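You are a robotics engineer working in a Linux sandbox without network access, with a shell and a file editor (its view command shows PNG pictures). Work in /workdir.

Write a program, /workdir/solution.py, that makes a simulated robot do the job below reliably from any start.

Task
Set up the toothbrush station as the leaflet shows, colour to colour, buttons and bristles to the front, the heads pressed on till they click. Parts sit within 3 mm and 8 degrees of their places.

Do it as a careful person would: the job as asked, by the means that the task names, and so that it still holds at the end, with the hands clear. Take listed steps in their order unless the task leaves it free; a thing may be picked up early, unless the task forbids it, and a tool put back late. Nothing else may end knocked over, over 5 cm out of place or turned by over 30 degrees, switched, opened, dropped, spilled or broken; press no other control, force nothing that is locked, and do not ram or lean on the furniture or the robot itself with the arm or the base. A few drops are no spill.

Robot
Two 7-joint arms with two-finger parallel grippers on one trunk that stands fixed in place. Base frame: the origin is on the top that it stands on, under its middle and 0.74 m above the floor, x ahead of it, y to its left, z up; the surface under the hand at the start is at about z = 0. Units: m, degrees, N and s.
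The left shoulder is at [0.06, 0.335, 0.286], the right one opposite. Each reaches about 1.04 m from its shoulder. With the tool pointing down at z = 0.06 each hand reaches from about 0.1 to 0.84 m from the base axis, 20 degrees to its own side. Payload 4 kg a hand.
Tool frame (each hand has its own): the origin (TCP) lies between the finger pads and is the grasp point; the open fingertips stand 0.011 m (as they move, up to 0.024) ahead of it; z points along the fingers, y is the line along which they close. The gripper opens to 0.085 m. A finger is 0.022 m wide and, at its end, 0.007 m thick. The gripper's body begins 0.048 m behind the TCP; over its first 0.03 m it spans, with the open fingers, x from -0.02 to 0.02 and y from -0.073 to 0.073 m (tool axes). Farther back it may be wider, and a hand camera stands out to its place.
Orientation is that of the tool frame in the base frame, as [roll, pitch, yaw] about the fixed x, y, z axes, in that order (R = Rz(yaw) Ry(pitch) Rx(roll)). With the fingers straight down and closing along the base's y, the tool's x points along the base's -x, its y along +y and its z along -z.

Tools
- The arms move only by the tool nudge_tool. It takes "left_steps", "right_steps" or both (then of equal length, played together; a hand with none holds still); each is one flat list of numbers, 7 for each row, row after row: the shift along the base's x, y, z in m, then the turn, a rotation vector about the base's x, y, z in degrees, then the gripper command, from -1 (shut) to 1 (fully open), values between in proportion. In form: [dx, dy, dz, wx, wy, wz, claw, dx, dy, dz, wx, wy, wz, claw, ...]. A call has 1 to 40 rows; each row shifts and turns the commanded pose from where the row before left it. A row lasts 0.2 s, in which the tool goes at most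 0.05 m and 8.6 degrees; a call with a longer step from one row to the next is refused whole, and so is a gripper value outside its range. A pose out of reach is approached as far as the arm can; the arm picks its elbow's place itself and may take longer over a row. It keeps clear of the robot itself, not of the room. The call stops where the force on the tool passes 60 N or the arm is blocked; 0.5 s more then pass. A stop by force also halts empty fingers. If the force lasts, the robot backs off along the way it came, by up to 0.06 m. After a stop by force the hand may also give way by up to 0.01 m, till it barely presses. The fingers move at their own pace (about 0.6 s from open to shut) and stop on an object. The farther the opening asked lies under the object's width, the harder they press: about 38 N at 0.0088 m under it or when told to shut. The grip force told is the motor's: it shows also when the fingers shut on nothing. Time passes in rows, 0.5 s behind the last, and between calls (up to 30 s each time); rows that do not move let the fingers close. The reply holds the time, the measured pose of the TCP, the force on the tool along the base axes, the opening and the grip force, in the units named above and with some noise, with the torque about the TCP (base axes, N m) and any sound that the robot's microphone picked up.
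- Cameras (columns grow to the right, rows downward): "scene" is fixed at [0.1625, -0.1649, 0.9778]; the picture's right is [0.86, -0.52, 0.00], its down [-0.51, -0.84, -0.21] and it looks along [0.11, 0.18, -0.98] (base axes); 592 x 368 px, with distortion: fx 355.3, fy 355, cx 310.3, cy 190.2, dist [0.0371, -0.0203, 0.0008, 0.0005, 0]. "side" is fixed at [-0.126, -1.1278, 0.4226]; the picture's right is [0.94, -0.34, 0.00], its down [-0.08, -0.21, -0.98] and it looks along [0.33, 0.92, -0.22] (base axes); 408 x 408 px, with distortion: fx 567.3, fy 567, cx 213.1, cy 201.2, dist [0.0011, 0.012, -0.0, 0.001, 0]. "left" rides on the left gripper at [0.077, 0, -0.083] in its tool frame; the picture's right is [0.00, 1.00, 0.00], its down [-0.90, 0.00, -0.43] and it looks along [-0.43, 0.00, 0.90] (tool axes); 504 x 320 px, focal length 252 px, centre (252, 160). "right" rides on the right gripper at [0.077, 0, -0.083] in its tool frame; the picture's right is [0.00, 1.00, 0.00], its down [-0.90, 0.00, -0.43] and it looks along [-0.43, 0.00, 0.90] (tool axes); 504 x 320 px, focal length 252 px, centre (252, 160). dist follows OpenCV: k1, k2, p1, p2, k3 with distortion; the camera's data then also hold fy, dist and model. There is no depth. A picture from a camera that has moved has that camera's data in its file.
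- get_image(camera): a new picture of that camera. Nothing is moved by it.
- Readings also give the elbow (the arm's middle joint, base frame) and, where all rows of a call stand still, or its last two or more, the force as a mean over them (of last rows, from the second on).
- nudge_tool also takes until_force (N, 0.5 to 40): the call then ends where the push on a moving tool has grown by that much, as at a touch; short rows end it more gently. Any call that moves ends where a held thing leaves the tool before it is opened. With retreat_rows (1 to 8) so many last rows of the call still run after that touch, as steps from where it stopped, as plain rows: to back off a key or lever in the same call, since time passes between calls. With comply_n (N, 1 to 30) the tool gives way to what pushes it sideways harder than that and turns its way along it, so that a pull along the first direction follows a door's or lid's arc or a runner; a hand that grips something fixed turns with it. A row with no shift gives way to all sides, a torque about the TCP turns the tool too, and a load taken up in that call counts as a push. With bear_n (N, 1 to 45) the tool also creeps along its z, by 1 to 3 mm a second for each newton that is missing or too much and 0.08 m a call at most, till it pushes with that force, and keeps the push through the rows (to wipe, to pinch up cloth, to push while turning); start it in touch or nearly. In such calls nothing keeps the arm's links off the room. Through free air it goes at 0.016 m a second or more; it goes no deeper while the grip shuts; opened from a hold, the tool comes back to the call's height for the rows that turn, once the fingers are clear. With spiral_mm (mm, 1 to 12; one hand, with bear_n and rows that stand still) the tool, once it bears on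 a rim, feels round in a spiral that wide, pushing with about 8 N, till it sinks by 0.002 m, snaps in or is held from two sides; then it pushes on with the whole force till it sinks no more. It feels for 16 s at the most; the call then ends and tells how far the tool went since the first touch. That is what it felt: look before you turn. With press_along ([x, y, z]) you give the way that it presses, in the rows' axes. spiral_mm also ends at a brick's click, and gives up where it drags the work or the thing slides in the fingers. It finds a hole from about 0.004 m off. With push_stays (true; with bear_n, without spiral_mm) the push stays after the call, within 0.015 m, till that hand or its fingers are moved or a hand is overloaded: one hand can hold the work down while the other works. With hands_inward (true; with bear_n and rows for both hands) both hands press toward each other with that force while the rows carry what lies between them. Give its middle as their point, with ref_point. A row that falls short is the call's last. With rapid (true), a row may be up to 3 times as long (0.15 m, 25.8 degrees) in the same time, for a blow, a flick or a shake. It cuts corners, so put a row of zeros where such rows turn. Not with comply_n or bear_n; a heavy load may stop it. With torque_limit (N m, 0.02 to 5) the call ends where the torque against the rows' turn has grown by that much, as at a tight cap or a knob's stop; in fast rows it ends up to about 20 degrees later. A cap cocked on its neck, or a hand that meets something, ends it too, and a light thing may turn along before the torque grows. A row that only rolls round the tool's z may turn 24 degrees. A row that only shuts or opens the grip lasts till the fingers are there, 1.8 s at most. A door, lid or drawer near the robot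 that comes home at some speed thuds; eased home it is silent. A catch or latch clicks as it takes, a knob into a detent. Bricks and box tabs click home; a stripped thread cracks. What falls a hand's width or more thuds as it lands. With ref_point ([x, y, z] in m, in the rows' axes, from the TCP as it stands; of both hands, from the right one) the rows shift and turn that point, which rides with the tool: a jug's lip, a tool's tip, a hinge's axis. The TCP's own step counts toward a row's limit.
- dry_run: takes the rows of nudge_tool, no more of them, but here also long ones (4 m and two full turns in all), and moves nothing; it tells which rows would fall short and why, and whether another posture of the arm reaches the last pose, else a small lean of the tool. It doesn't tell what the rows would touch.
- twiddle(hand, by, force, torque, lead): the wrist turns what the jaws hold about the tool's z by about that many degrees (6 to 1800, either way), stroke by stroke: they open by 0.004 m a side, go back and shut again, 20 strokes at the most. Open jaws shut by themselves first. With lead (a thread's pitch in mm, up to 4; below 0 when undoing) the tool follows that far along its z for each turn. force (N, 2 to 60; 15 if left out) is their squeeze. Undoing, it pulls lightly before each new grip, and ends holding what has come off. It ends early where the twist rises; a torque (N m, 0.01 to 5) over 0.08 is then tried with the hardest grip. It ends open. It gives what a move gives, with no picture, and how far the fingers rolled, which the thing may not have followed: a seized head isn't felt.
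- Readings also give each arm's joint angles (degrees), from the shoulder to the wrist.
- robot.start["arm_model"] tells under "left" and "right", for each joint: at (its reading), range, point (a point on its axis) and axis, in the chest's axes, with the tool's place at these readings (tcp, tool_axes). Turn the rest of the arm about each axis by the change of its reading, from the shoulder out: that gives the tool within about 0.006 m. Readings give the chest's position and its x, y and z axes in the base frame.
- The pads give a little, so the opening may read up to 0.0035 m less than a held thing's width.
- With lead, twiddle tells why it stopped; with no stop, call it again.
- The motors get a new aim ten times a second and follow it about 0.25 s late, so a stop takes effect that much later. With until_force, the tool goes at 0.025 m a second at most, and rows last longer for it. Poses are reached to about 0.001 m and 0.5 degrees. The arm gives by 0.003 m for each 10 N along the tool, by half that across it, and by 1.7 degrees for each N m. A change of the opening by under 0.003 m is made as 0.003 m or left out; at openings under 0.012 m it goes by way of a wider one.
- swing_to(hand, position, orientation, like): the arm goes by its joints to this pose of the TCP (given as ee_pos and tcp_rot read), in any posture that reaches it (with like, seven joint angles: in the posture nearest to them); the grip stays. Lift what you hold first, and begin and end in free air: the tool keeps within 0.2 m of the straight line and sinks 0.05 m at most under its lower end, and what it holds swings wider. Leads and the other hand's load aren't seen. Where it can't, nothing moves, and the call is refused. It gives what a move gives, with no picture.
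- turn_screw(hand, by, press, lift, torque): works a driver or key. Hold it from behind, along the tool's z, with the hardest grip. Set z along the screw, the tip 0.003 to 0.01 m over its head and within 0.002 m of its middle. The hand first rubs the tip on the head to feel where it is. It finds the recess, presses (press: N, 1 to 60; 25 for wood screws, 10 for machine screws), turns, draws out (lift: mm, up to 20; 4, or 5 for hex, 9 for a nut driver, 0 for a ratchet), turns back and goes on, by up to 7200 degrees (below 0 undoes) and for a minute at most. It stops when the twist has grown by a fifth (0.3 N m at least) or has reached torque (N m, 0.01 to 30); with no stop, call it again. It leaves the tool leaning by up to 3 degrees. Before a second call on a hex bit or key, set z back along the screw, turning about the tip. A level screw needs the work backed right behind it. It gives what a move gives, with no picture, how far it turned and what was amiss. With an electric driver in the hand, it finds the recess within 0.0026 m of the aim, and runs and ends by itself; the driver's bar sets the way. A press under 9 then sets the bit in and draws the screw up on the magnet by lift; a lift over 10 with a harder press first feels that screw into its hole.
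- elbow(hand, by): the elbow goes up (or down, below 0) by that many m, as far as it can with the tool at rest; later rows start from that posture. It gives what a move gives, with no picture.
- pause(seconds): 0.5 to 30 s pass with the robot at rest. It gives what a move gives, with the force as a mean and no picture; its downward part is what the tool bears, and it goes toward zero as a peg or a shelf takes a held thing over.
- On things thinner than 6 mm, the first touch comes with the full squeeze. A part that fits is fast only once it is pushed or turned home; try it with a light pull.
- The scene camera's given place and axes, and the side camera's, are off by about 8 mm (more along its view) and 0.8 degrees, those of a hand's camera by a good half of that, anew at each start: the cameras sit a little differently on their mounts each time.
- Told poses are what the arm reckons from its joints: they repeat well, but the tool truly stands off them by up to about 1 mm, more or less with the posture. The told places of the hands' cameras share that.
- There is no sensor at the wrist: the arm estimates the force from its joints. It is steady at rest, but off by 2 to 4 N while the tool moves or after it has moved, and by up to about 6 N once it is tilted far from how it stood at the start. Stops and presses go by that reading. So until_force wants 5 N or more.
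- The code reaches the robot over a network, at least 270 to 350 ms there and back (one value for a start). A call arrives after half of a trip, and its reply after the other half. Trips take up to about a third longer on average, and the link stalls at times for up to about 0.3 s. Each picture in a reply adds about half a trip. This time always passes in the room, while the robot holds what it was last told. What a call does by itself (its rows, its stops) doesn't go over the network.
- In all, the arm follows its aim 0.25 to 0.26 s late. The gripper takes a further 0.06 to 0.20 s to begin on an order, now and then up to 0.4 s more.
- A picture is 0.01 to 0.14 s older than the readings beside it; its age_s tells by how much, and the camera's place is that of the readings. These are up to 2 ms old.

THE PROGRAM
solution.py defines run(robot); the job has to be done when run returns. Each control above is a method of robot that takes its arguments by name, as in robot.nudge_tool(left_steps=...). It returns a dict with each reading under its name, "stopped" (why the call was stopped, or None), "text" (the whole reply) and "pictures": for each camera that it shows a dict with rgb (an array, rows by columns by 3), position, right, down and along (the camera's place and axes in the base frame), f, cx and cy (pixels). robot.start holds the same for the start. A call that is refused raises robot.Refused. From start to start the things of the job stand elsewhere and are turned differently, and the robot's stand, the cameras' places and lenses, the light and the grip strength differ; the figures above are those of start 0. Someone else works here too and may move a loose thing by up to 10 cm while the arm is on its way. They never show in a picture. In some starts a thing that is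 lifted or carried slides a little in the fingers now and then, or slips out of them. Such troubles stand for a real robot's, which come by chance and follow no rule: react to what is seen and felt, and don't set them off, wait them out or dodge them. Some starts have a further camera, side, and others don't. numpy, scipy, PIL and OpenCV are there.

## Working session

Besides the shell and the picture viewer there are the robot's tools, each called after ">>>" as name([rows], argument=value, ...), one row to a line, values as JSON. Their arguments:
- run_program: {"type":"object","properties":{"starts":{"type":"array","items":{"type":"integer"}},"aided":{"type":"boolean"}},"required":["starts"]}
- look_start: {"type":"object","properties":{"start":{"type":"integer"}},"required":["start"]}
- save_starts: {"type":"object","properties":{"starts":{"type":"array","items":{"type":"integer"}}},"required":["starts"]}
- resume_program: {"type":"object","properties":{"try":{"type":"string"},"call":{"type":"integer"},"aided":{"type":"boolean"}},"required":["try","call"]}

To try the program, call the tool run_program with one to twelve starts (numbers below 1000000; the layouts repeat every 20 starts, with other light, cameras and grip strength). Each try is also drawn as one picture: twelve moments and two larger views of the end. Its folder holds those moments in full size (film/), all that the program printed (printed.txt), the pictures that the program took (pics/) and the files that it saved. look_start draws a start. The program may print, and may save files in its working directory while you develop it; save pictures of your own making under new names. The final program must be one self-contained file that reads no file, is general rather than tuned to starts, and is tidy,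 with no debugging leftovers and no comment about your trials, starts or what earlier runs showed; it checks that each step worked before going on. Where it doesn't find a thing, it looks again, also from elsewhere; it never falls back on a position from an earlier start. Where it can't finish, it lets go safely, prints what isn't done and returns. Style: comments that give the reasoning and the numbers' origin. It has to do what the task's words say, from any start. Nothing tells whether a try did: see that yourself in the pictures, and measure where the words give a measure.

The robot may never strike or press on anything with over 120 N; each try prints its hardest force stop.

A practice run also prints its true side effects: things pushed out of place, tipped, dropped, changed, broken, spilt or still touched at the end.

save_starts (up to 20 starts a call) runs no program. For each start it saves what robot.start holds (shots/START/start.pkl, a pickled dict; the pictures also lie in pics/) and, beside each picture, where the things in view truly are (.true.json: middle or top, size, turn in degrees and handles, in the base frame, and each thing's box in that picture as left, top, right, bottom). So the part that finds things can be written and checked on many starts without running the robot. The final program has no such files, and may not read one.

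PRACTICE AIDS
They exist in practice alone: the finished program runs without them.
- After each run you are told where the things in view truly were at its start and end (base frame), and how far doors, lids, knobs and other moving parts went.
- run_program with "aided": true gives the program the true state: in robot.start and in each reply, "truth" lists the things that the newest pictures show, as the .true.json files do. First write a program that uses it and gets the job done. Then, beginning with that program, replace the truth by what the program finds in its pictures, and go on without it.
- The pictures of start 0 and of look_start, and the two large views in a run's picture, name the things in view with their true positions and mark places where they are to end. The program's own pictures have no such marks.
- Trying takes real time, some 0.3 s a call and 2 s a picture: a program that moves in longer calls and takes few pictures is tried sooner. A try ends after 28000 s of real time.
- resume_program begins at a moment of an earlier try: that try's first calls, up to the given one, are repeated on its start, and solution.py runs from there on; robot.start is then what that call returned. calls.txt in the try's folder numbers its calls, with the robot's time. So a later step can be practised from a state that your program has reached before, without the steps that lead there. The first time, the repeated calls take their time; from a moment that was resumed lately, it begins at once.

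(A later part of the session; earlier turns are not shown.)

View /workdir/dev/m0.png

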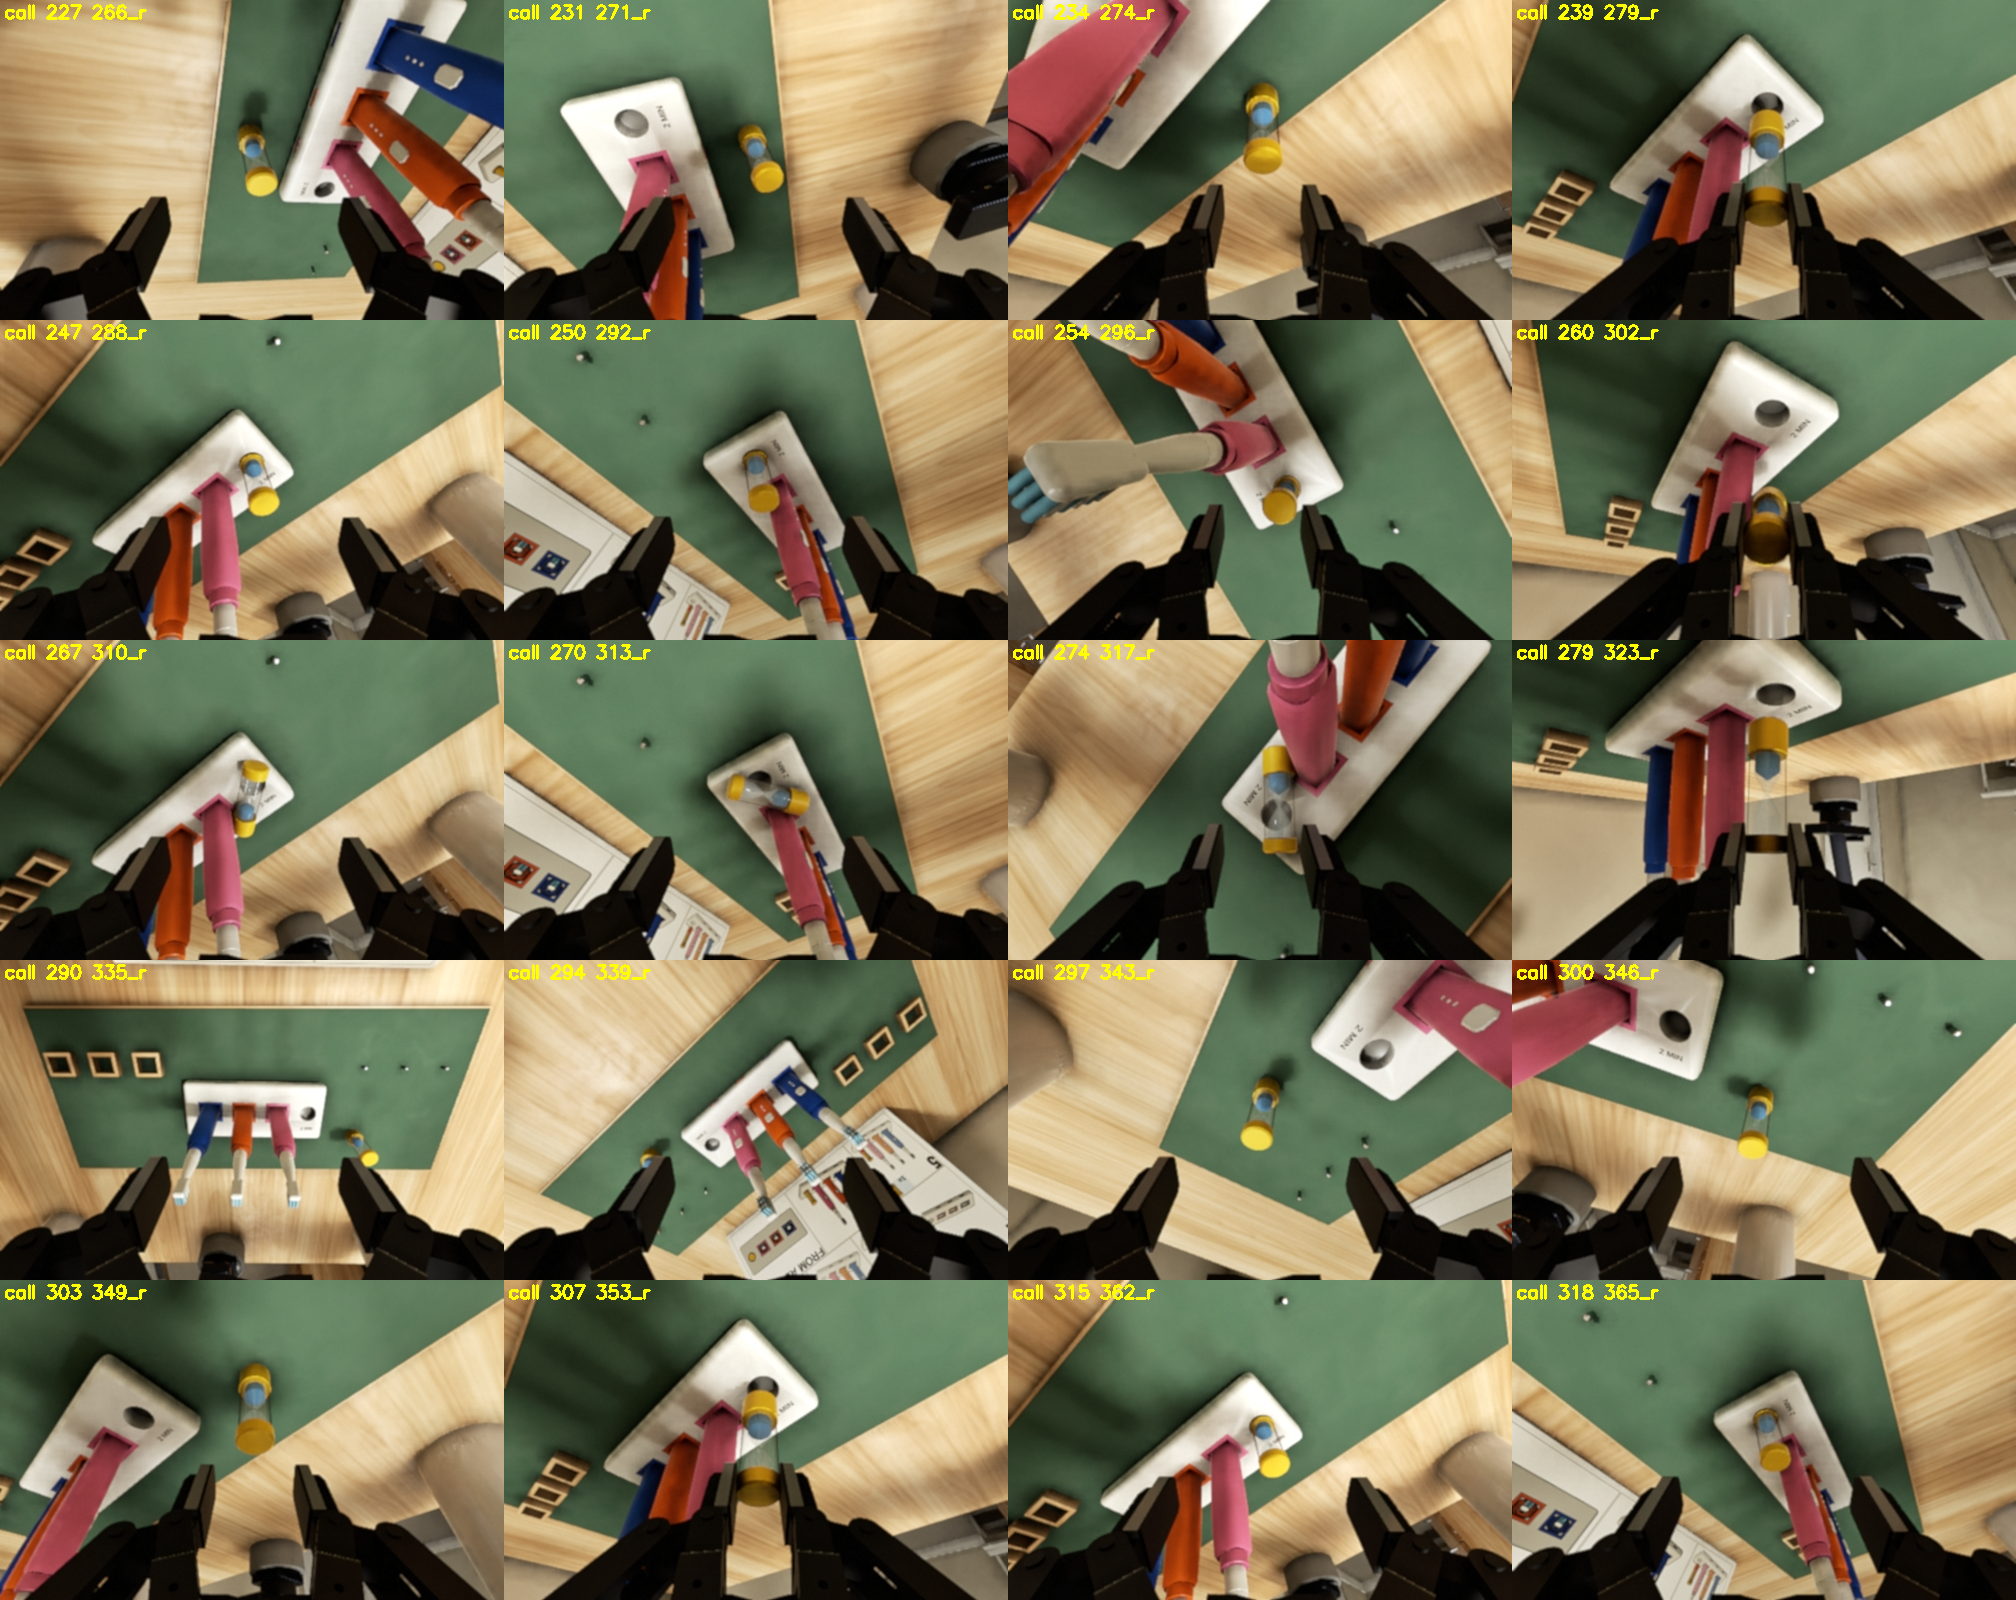

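View /workdir/dev/m1.png

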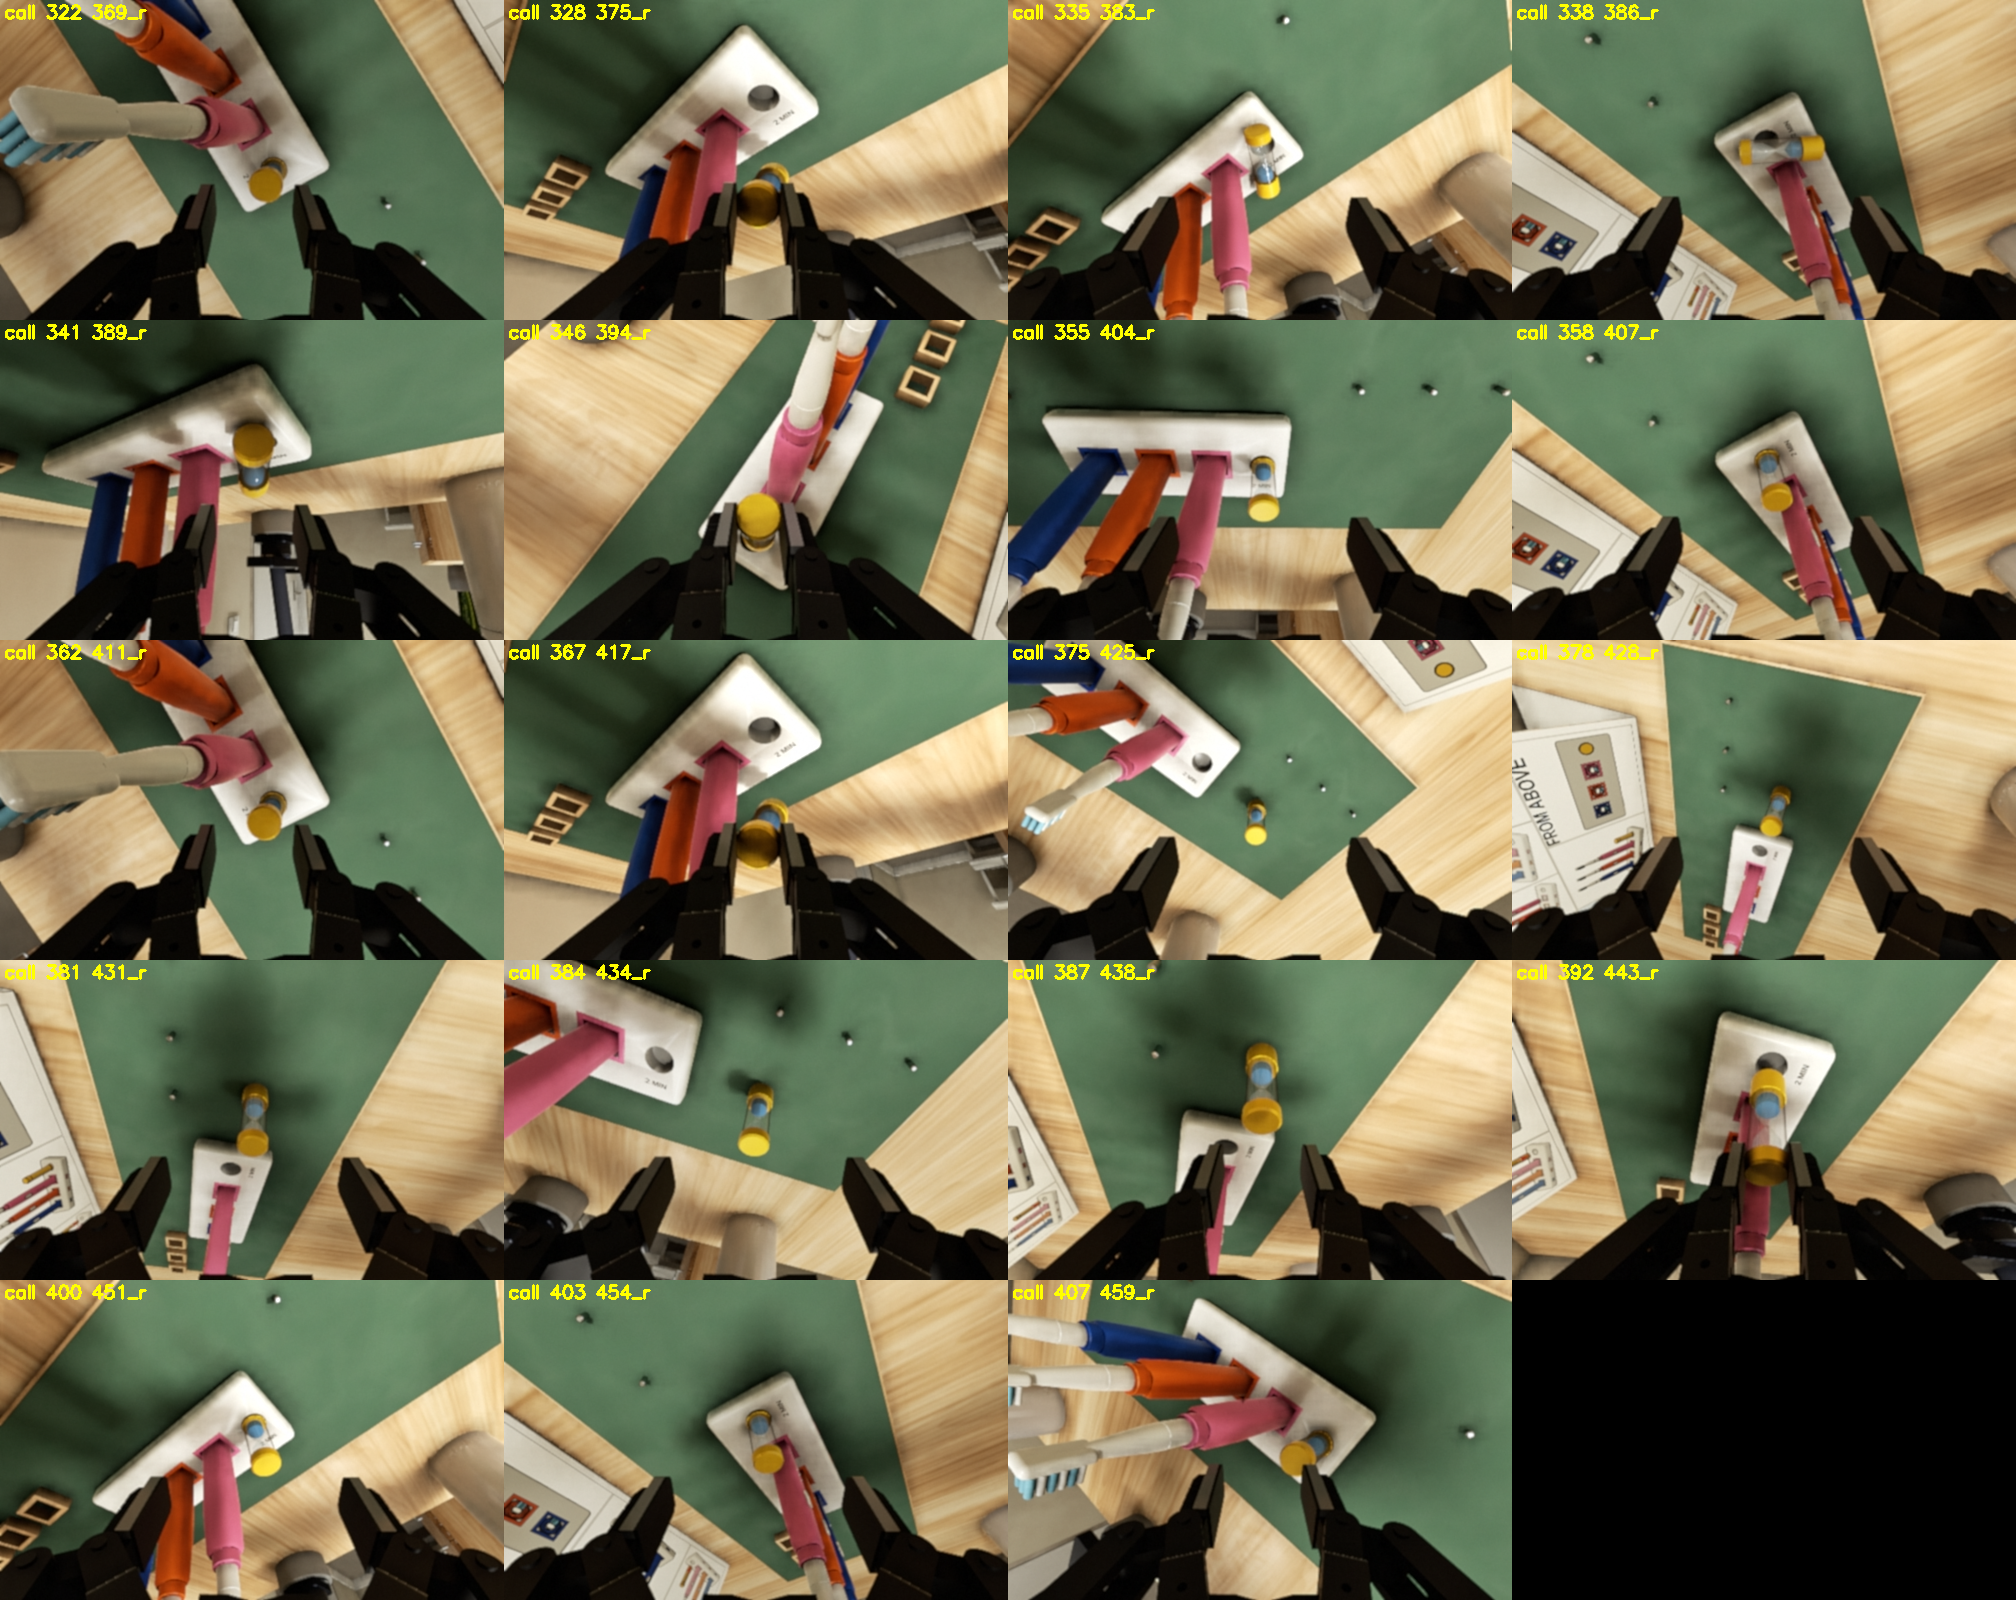

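```bash
cd /workdir && sed -n 75,194p src/c_view.py; cat dev/t12.py | head -60
```

```text
        """The pixels behind the fingers and behind these convex sets of points."""
        fingers = [carry(self.tool, np.vstack([box_corners(x, y, [z]) for x, y, z in block]))
                   for block in finger_blocks(self.opening)]
        mask = np.zeros(self.rgb.shape[:2], np.uint8)
        for points in fingers + list(solids):
            corners = np.clip(self.project(points), -3000, 3000).round().astype(np.int32)
            cv2.fillConvexPoly(mask, cv2.convexHull(corners), 1)
        return cv2.dilate(mask, np.ones((2 * margin + 1,) * 2, np.uint8)) > 0

    def evidence(self, colour, solids=()):
        found = colour_evidence(self.rgb, self.hand.white, colour).astype(np.float32)
        black = cv2.erode(self.rgb.max(axis=2), np.ones((3, 3))) < 14
        found[self.hidden(solids) | (black & (colour not in ('hole', 'pale')))] = np.nan
        return found


def sample(image, pixels):
    """Bilinear values at an (n x m x 2) array of pixels; NaN outside of the picture."""
    pixels = np.clip(pixels, -9, 9999).astype(np.float32)
    return np.vstack([cv2.remap(image, part, None, cv2.INTER_LINEAR, borderValue=(np.nan,) * 4)
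                      for part in np.array_split(pixels, len(pixels) // 30000 + 1)])


# ---------------------------------------------------------------------------------------------
# The station.  Its frame: origin on the table under its middle, -x to the front.
# ---------------------------------------------------------------------------------------------
BOARD_TOP, SOCKET_FLOOR, STATION_TOP = 0.009, 0.017, 0.033
SOCKETS = {'blue': 0.068, 'orange': 0.016, 'pink': -0.036}  # y of each colour's socket
TIMER_HOLE = -0.084
FRAME_HALF = np.array([0.0166, 0.0186])  # outer edge of the 4 mm wide coloured frames
FRAME_TINTS = np.array([[-0.41, -0.91], [0.78, 0.62], [0.93, -0.35]])  # their directions in log(R/G), log(G/B)


def frame_edges(count):
    """Points on the outer edges of the three coloured frames, and their outward normals."""
    along = np.linspace(-0.75, 0.75, count)
    places = [(side, t) for side in (-1, 1) for t in along] + [(t, side) for side in (-1, 1) for t in along]
    normals = np.c_[np.trunc(places), np.zeros(4 * count)]
    points = [np.c_[places * FRAME_HALF + [0, y], np.full(4 * count, STATION_TOP)] for y in SOCKETS.values()]
    return np.array(points), np.array([normals] * 3)


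def station_pose(x, y, yaw):
    return frame(np.stack(np.broadcast_arrays(x, y, 0.0), axis=-1), turn_z(yaw))


def match_station(view, guess, reach, step, yaws, solids=()):
    """Search a grid round the guess (x, y, yaw) for the three frames.  Each is judged against the
    white beside it, so that the camera's colour cast need not be known yet."""
    points, normals = frame_edges(2)
    rgb = view.rgb + 12
    white = ramp(rgb.min(axis=2) / rgb.max(axis=2), 0.58, 0.7) * ramp(rgb[..., 1] / view.hand.white[1], 0.25, 0.45)
    image = np.dstack([np.log(rgb[..., :2] / rgb[..., 1:]), white]).astype(np.float32)
    image[view.hidden(solids)] = np.nan
    x, y = combinations(*[spaced(-reach, reach, step)] * 2)
    best = (0.0, guess)
    for yaw in guess[2] + np.array(yaws, float):
        poses, match = station_pose(guess[0] + x, guess[1] + y, yaw), 0
        for tint, p, n in zip(FRAME_TINTS, points, normals):
            inside, outside = (sample(image, view.project(carry(poses, p + way * n))) for way in (-0.002, 0.004))
            change = (inside - outside)[..., :2]
            along, off = change @ tint, abs(change @ [tint[1], -tint[0]])
            match += np.nan_to_num(ramp(along - off, 0.07, 0.35) * outside[..., 2]).mean(axis=1) / len(FRAME_TINTS)
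        i = match.argmax()
        if match[i] > best[0]:
            best = (match[i], np.array([guess[0] + x[i], guess[1] + y[i], yaw]))
    return best


def measure_edges(view, station, solids=()):
    """Find the frames' outer edges within 3 pixels of where this station pose puts them.
    Returns the model points that were found, their pixels and the edge normals in the picture."""
    points, normals = (a.reshape(-1, 3) for a in frame_edges(9))
    pose = station_pose(*station)
    at, outside, beside = (view.project(carry(pose, points + 0.001 * shift))
                           for shift in (0, normals, np.cross(normals, UP)))
    across = (beside - at)[:, ::-1] * [1, -1]
    across *= (np.sign(np.sum(across * (outside - at), axis=1)) / np.linalg.norm(across, axis=1))[:, None]
    level = view.rgb / view.hand.white
    whiteness = (level.min(axis=2) - 0.7 * level.max(axis=2)).astype(np.float32)  # any colour is low
    whiteness[view.hidden(solids)] = np.nan
    offsets = np.arange(-3.75, 3.8, 0.25)
    profile = sample(whiteness, at[:, None] + offsets[:, None] * across[:, None])
    rise, offsets = np.nan_to_num(profile[:, 6:] - profile[:, :-6]), offsets[3:-3]
    peak = rise.max(axis=1, keepdims=True)
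    weight = np.clip(rise - 0.6 * peak, 0, None) * (abs(offsets - offsets[rise.argmax(axis=1), None]) < 1.6)
    shift = weight @ offsets / (weight.sum(axis=1) + 1e-9)
    found = (peak[:, 0] > 0.07) & np.isfinite(profile).all(axis=1)
    return points[found], (at + shift[:, None] * across)[found], across[found]


def fit_station(views, guesses, calibrate, solids=()):
    """The station's (x, y, yaw) from the frames' edges, and with calibrate also the mount of
    the camera.  Blur moves every edge outward alike, which is one more unknown."""
    hand = views[0].hand
    unknowns = np.r_[np.mean(guesses, axis=0), 0.0, hand.mount if calibrate else []]
    for _ in range(3):
        edges = [measure_edges(view, guess, solids) for view, guess in zip(views, guesses)]

        def residuals(u):
            mount = u[4:] if calibrate else hand.mount
            errors = [np.sum((view.project(carry(station_pose(*u[:3]), points), mount) - at) * across, axis=1) + u[3]
                      for view, (points, at, across) in zip(views, edges)]
            # Mounts are told to about 4 mm and 0.45 degrees; that counts as 0.3 pixels.
            return np.concatenate(errors + [u[3:4], 0.3 * mount / ([0.004] * 3 + [0.008] * 3)])

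        scale = np.array([1e-3, 1e-3, 0.3, 1] + [1e-3] * 6)[:len(unknowns)]
        unknowns = least_squares(residuals, unknowns, loss='soft_l1', f_scale=0.4, x_scale=scale).x
        guesses = [unknowns[:3]] * len(views)
        if calibrate:
            hand.mount = unknowns[4:]
    return unknowns[:3], int(np.sum(abs(residuals(unknowns)[:-7]) < 0.7))


def station_white(view, station):
    points, normals = (a.reshape(-1, 3) for a in frame_edges(5))
    around = carry(station_pose(*station), points + 0.006 * normals)
    return np.nanmedian(sample(view.rgb, view.project(around)[None])[0], axis=0)


# first sightings
exec(open('/workdir/dev/k.py').read())
import re
def tname(p): return 'sonic brush head' if 'head' in p.name else 'sand timer' if 'timer' in p.name else p.name.replace(' ',' brush ')
def desc(p,pose,F,T,off=0):
    if pose is None: return 'NONE'
    ts=[t for t in T if t['name']==tname(p)]
    c=pose[:3,3]-off+(pose[:3,0]*-.0035 if 'head' in p.name else 0); r=F.rate(pose[None],.002)
    t=min(ts,key=lambda t:np.linalg.norm(np.array(t['centre'])-c)) if ts else dict(centre=c*0,tilt=-1,yaw=0)
    cl='' if not p.clue else ' b'+'/'.join('%.2f'%np.nan_to_num(sample(e['cyan'],v.project(carry(pose[None],p.clue[1])))).mean() for v,e in zip(F.views,F.evidence))
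    return f"{np.round((c-t['centre'])*1e3,1)} t{angle_between(pose[:3,2],UP):.0f}/{t['tilt']}"+('' if p.round else f" y{np.degrees(np.arctan2(pose[1,0],pose[0,0])):.0f}/{t['yaw']+90:.0f}")+f" c{r[1][0]:.2f} v{r[2][0]:.1f}"+cl
def all_truth(s):
    T={}
    for f in glob.glob(f'/workdir/shots/{s%20}/pics/*.true.json')+glob.glob(f'/workdir/shots/{s%20}/*.true.json'):
        j=json.load(open(f)); j=j['things'] if isinstance(j,dict) else j
        for t in j: T[t['name'],tuple(t['centre'])]=t
    return list(T.values())
def first_sets():
    for f in sorted(glob.glob('/workdir/runs/011_*/data.pkl')):
        D,H,V=loadset(f); yield f[14:-9],[V[i] for i in(0,1,3,6,7,9)],(H['left'].station+H['right'].station)/2,D['truth']
    for d in sorted(glob.glob('/workdir/runs/014_*')):
        l=[x for x in open(d+'/log.txt') if 'bearings' in x][0]; st,ml,wl,mr,wr=[np.array(x.split(),float) for x in re.findall(r'\[([^\]]*)\]',l)]
        fs=[f[:-5] for f in sorted(glob.glob(d+'/pics/*.json')) if not re.search('000_|true',f)][:12]
        yield d[14:],[from_pic(fs[i],*((mr/1e3,wr) if i<6 else (ml/1e3,wl)),.085) for i in (0,1,2,4,6,7,8,10)],st,all_truth(int(d.split('start')[1]))
if __name__=='__main__':
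  for n,(name,V,st,T) in enumerate(first_sets()):
    if n%2!=int(sys.argv[1]): continue
    sc=Scene(); sc.set_station(st); print(name,'station',[round(match_station(v,st,.004,.001,(0,))[0],2) for v in V])
    for p in sc.parts:
        t0=time.time(); F=Finder(sc,p,V); p.pose=F.search(); s=desc(p,p.pose,F,T)
        e=999 if p.pose is None else np.abs(np.array(s[1:s.index(']')].split(),float)).max()
        if 'head' in p.name or e>2.5: print('  ',p.name[:8],s,f'{time.time()-t0:.1f}s',flush=True)
```

```bash
cd /workdir && ls src dev | head -120 && wc -l src/* solution.py && md5sum solution.py && cat dev/reb.py && cat dev/t50.py && cat dev/mk.sh
```

```text
dev:
ba.py
ba13.py
back0.pkl
back1.pkl
base.py
casts.npy
col.py
col2.py
corr0.npy
corr13.npy
dbg.py
drops0.pkl
drops1.pkl
e1.py
e2.py
e3.py
e4.py
e5.py
e6.py
e7.py
ed.py
ends.py
final_038.py
final_039.py
final_046.py
geo.py
heads.pkl
ik.py
k.py
lg.sh
m.png
m0.png
m1.png
m2.png
m3.png
mk.sh
mkprobe.py
mkprobe2.py
mont.py
odd.sh
off.py
p1.py
p2.py
p2.sh
pm.py
pp.sh
reb.py
src_014
src_017
src_019
src_020
src_023
src_032
src_037
src_038
src_039
src_046
src_pre016
t1.py
t10.py
t11.py
t12.py
t13.py
t14.py
t15.py
t16.py
t17.py
t18.py
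t19.py
t2.py
t20.py
t21.py
t22.py
t23.py
t24.py
t25.py
t26.py
t27.py
t28.py
t29.py
t3.py
t30.py
t31.py
t32.py
t33.py
t34.py
t35.py
t36.py
t37.py
t38.py
t39.py
t4.py
t40.py
t41.py
t42.py
t43.py
t44.py
t45.py
t46.py
t47.py
t48.py
t49.py
t5.py
t50.py
t51.py
t52.py
t53.py
t54.py
t55.py
t56.py
t6.py
t7.py
t8.py
tr.py
tr.txt
variants.py

src:
a_head.py
    19 src/a_head.py
   357 src/b_hand.py
   194 src/c_view.py
   475 src/d_parts.py
   292 src/e_plan.py
   419 src/f_job.py
  1760 solution.py
  3516 total
9b5db40e8e48f4932cb06bad4ad23d22  solution.py
exec(open('/workdir/dev/t12.py').read().split("if __name__")[0])
st=pickle.load(open('/workdir/shots/8/start.pkl','rb')); Rb=type('R',(),dict(start=st))()
exec('def layout'+open('/workdir/dev/t7.py').read().split('def layout')[1].split('if __name__')[0])
def rebuild(run):
    """calibrations from an unaided run's pictures -> loader of views, station"""
    d=f'/workdir/runs/{run}'; n=int(run.split('start')[1]); sc=layout(n%20)
    fs=[f[:-5] for f in sorted(glob.glob(d+'/pics/*.json')) if not re.search('000_|true',f)]; cal={}; S=[]
    for name,ix in (('right',range(2,6)),('left',range(8,12))):
        V=[from_pic(fs[i],np.zeros(6),np.array([225.,215,198]),.085) for i in ix]
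        for v in V: v.hand=V[0].hand
        M=[match_station(v,sc.station,.024,.001,(-4,-2,0,2,4))[1] for v in V]
        V[0].hand.white=np.median([station_white(*p) for p in zip(V,M)],axis=0); s,c=fit_station(V,M,True); S.append(s); cal[name]=V[0].hand
        print(name,s*[1e3,1e3,1],c,cal[name].mount*1e3,cal[name].white)
    def view(k,opening=.085):
        f=[f for f in fs if int(f.split('/')[-1][:3])==k][0]; h=cal[f.split('_')[-1]]; return from_pic(f,h.mount,h.white,opening)
    return view,np.mean(S,axis=0),sc,all_truth(n)
exec(open('/workdir/dev/reb.py').read())
view,S,sc,T=rebuild('038_start1011'); sc.station=None; sc.set_station(S)
for p in sc.handles: p.pose=sc.goal(p)
p=sc.rings[0]; q0=p.pose; rows=[]; H=[Hand(Rb,'left'),Hand(Rb,'right')]; H[0].wall=sc.wall
for pair in ((133,136),(139,144),(147,150),(154,158)):
    V=[view(k) for k in pair]; F=Finder(sc,p,V); p.pose=q=F.find([q0]); print(pair,desc(p,q,F,T))
    if q is None: p.pose=q0; continue
    m=Planner(sc,H,p).next_move(H[0]); print('   ',q[:3,2],say(m,p) if m else None)
    rows.append(np.hstack([draw(v,p,q,col=c,r=25,z=4) for v in V for c in (None,'pink','hole')]))
cv2.imwrite('/workdir/dev/m.png',np.vstack(rows))
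#!/bin/bash
# mk.sh [python dict]: dev build; mk.sh final: final build
cd /workdir
python3 - "$1" <<'P'
import glob,sys
s='\n\n'.join(open(f).read().rstrip('\n')+'\n' for f in sorted(glob.glob('src/[a-z]_*.py')))
if sys.argv[1]!='final': s+=open('dev/dbg.py').read().replace('#CFG#','CFG = '+(sys.argv[1] or '{}'))
open('solution.py','w').write(s); compile(s,'solution.py','exec')
P
```

```bash
cd /workdir && cat runs/047_start1133/printed.txt | head -100; ls runs/047_start1133 runs/047_start1133/pics | head -150
```

```text
sand timer: it did not get there
sand timer: it slipped out of the fingers
sand timer: it did not get there
sand timer: it slipped out of the fingers
sand timer: the fingers met something on the way down
Not done: sand timer
runs/047_start1133:
calls.txt
film
film.png
pics
printed.txt
solution.py

runs/047_start1133/pics:
000_left.json
000_left.png
000_right.json
000_right.png
000_scene.json
000_scene.png
000_side.json
000_side.png
009_right.json
009_right.png
012_right.json
012_right.png
015_right.json
015_right.png
017_right.json
017_right.png
021_right.json
021_right.png
024_right.json
024_right.png
029_left.json
029_left.png
032_left.json
032_left.png
034_left.json
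034_left.png
038_left.json
038_left.png
041_left.json
041_left.png
045_left.json
045_left.png
049_left.json
049_left.png
053_left.json
053_left.png
057_left.json
057_left.png
063_left.json
063_left.png
073_left.json
073_left.png
076_left.json
076_left.png
081_left.json
081_left.png
084_left.json
084_left.png
088_left.json
088_left.png
094_left.json
094_left.png
105_left.json
105_left.png
108_left.json
108_left.png
112_left.json
112_left.png
115_left.json
115_left.png
119_left.json
119_left.png
123_left.json
123_left.png
132_left.json
132_left.png
136_left.json
136_left.png
139_left.json
139_left.png
143_left.json
143_left.png
147_left.json
147_left.png
152_left.json
152_left.png
160_left.json
160_left.png
164_left.json
164_left.png
171_left.json
171_left.png
175_left.json
175_left.png
183_left.json
183_left.png
186_left.json
186_left.png
190_left.json
190_left.png
194_left.json
194_left.png
205_right.json
205_right.png
209_right.json
209_right.png
212_right.json
212_right.png
216_right.json
216_right.png
226_right.json
226_right.png
229_right.json
229_right.png
233_right.json
233_right.png
237_right.json
237_right.png
247_right.json
247_right.png
250_right.json
250_right.png
253_right.json
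253_right.png
258_right.json
258_right.png
266_right.json
266_right.png
271_right.json
271_right.png
274_right.json
274_right.png
279_right.json
279_right.png
288_right.json
288_right.png
292_right.json
292_right.png
296_right.json
296_right.png
302_right.json
302_right.png
310_right.json
310_right.png
313_right.json
313_right.png
317_right.json
317_right.png
323_right.json
323_right.png
335_right.json
```

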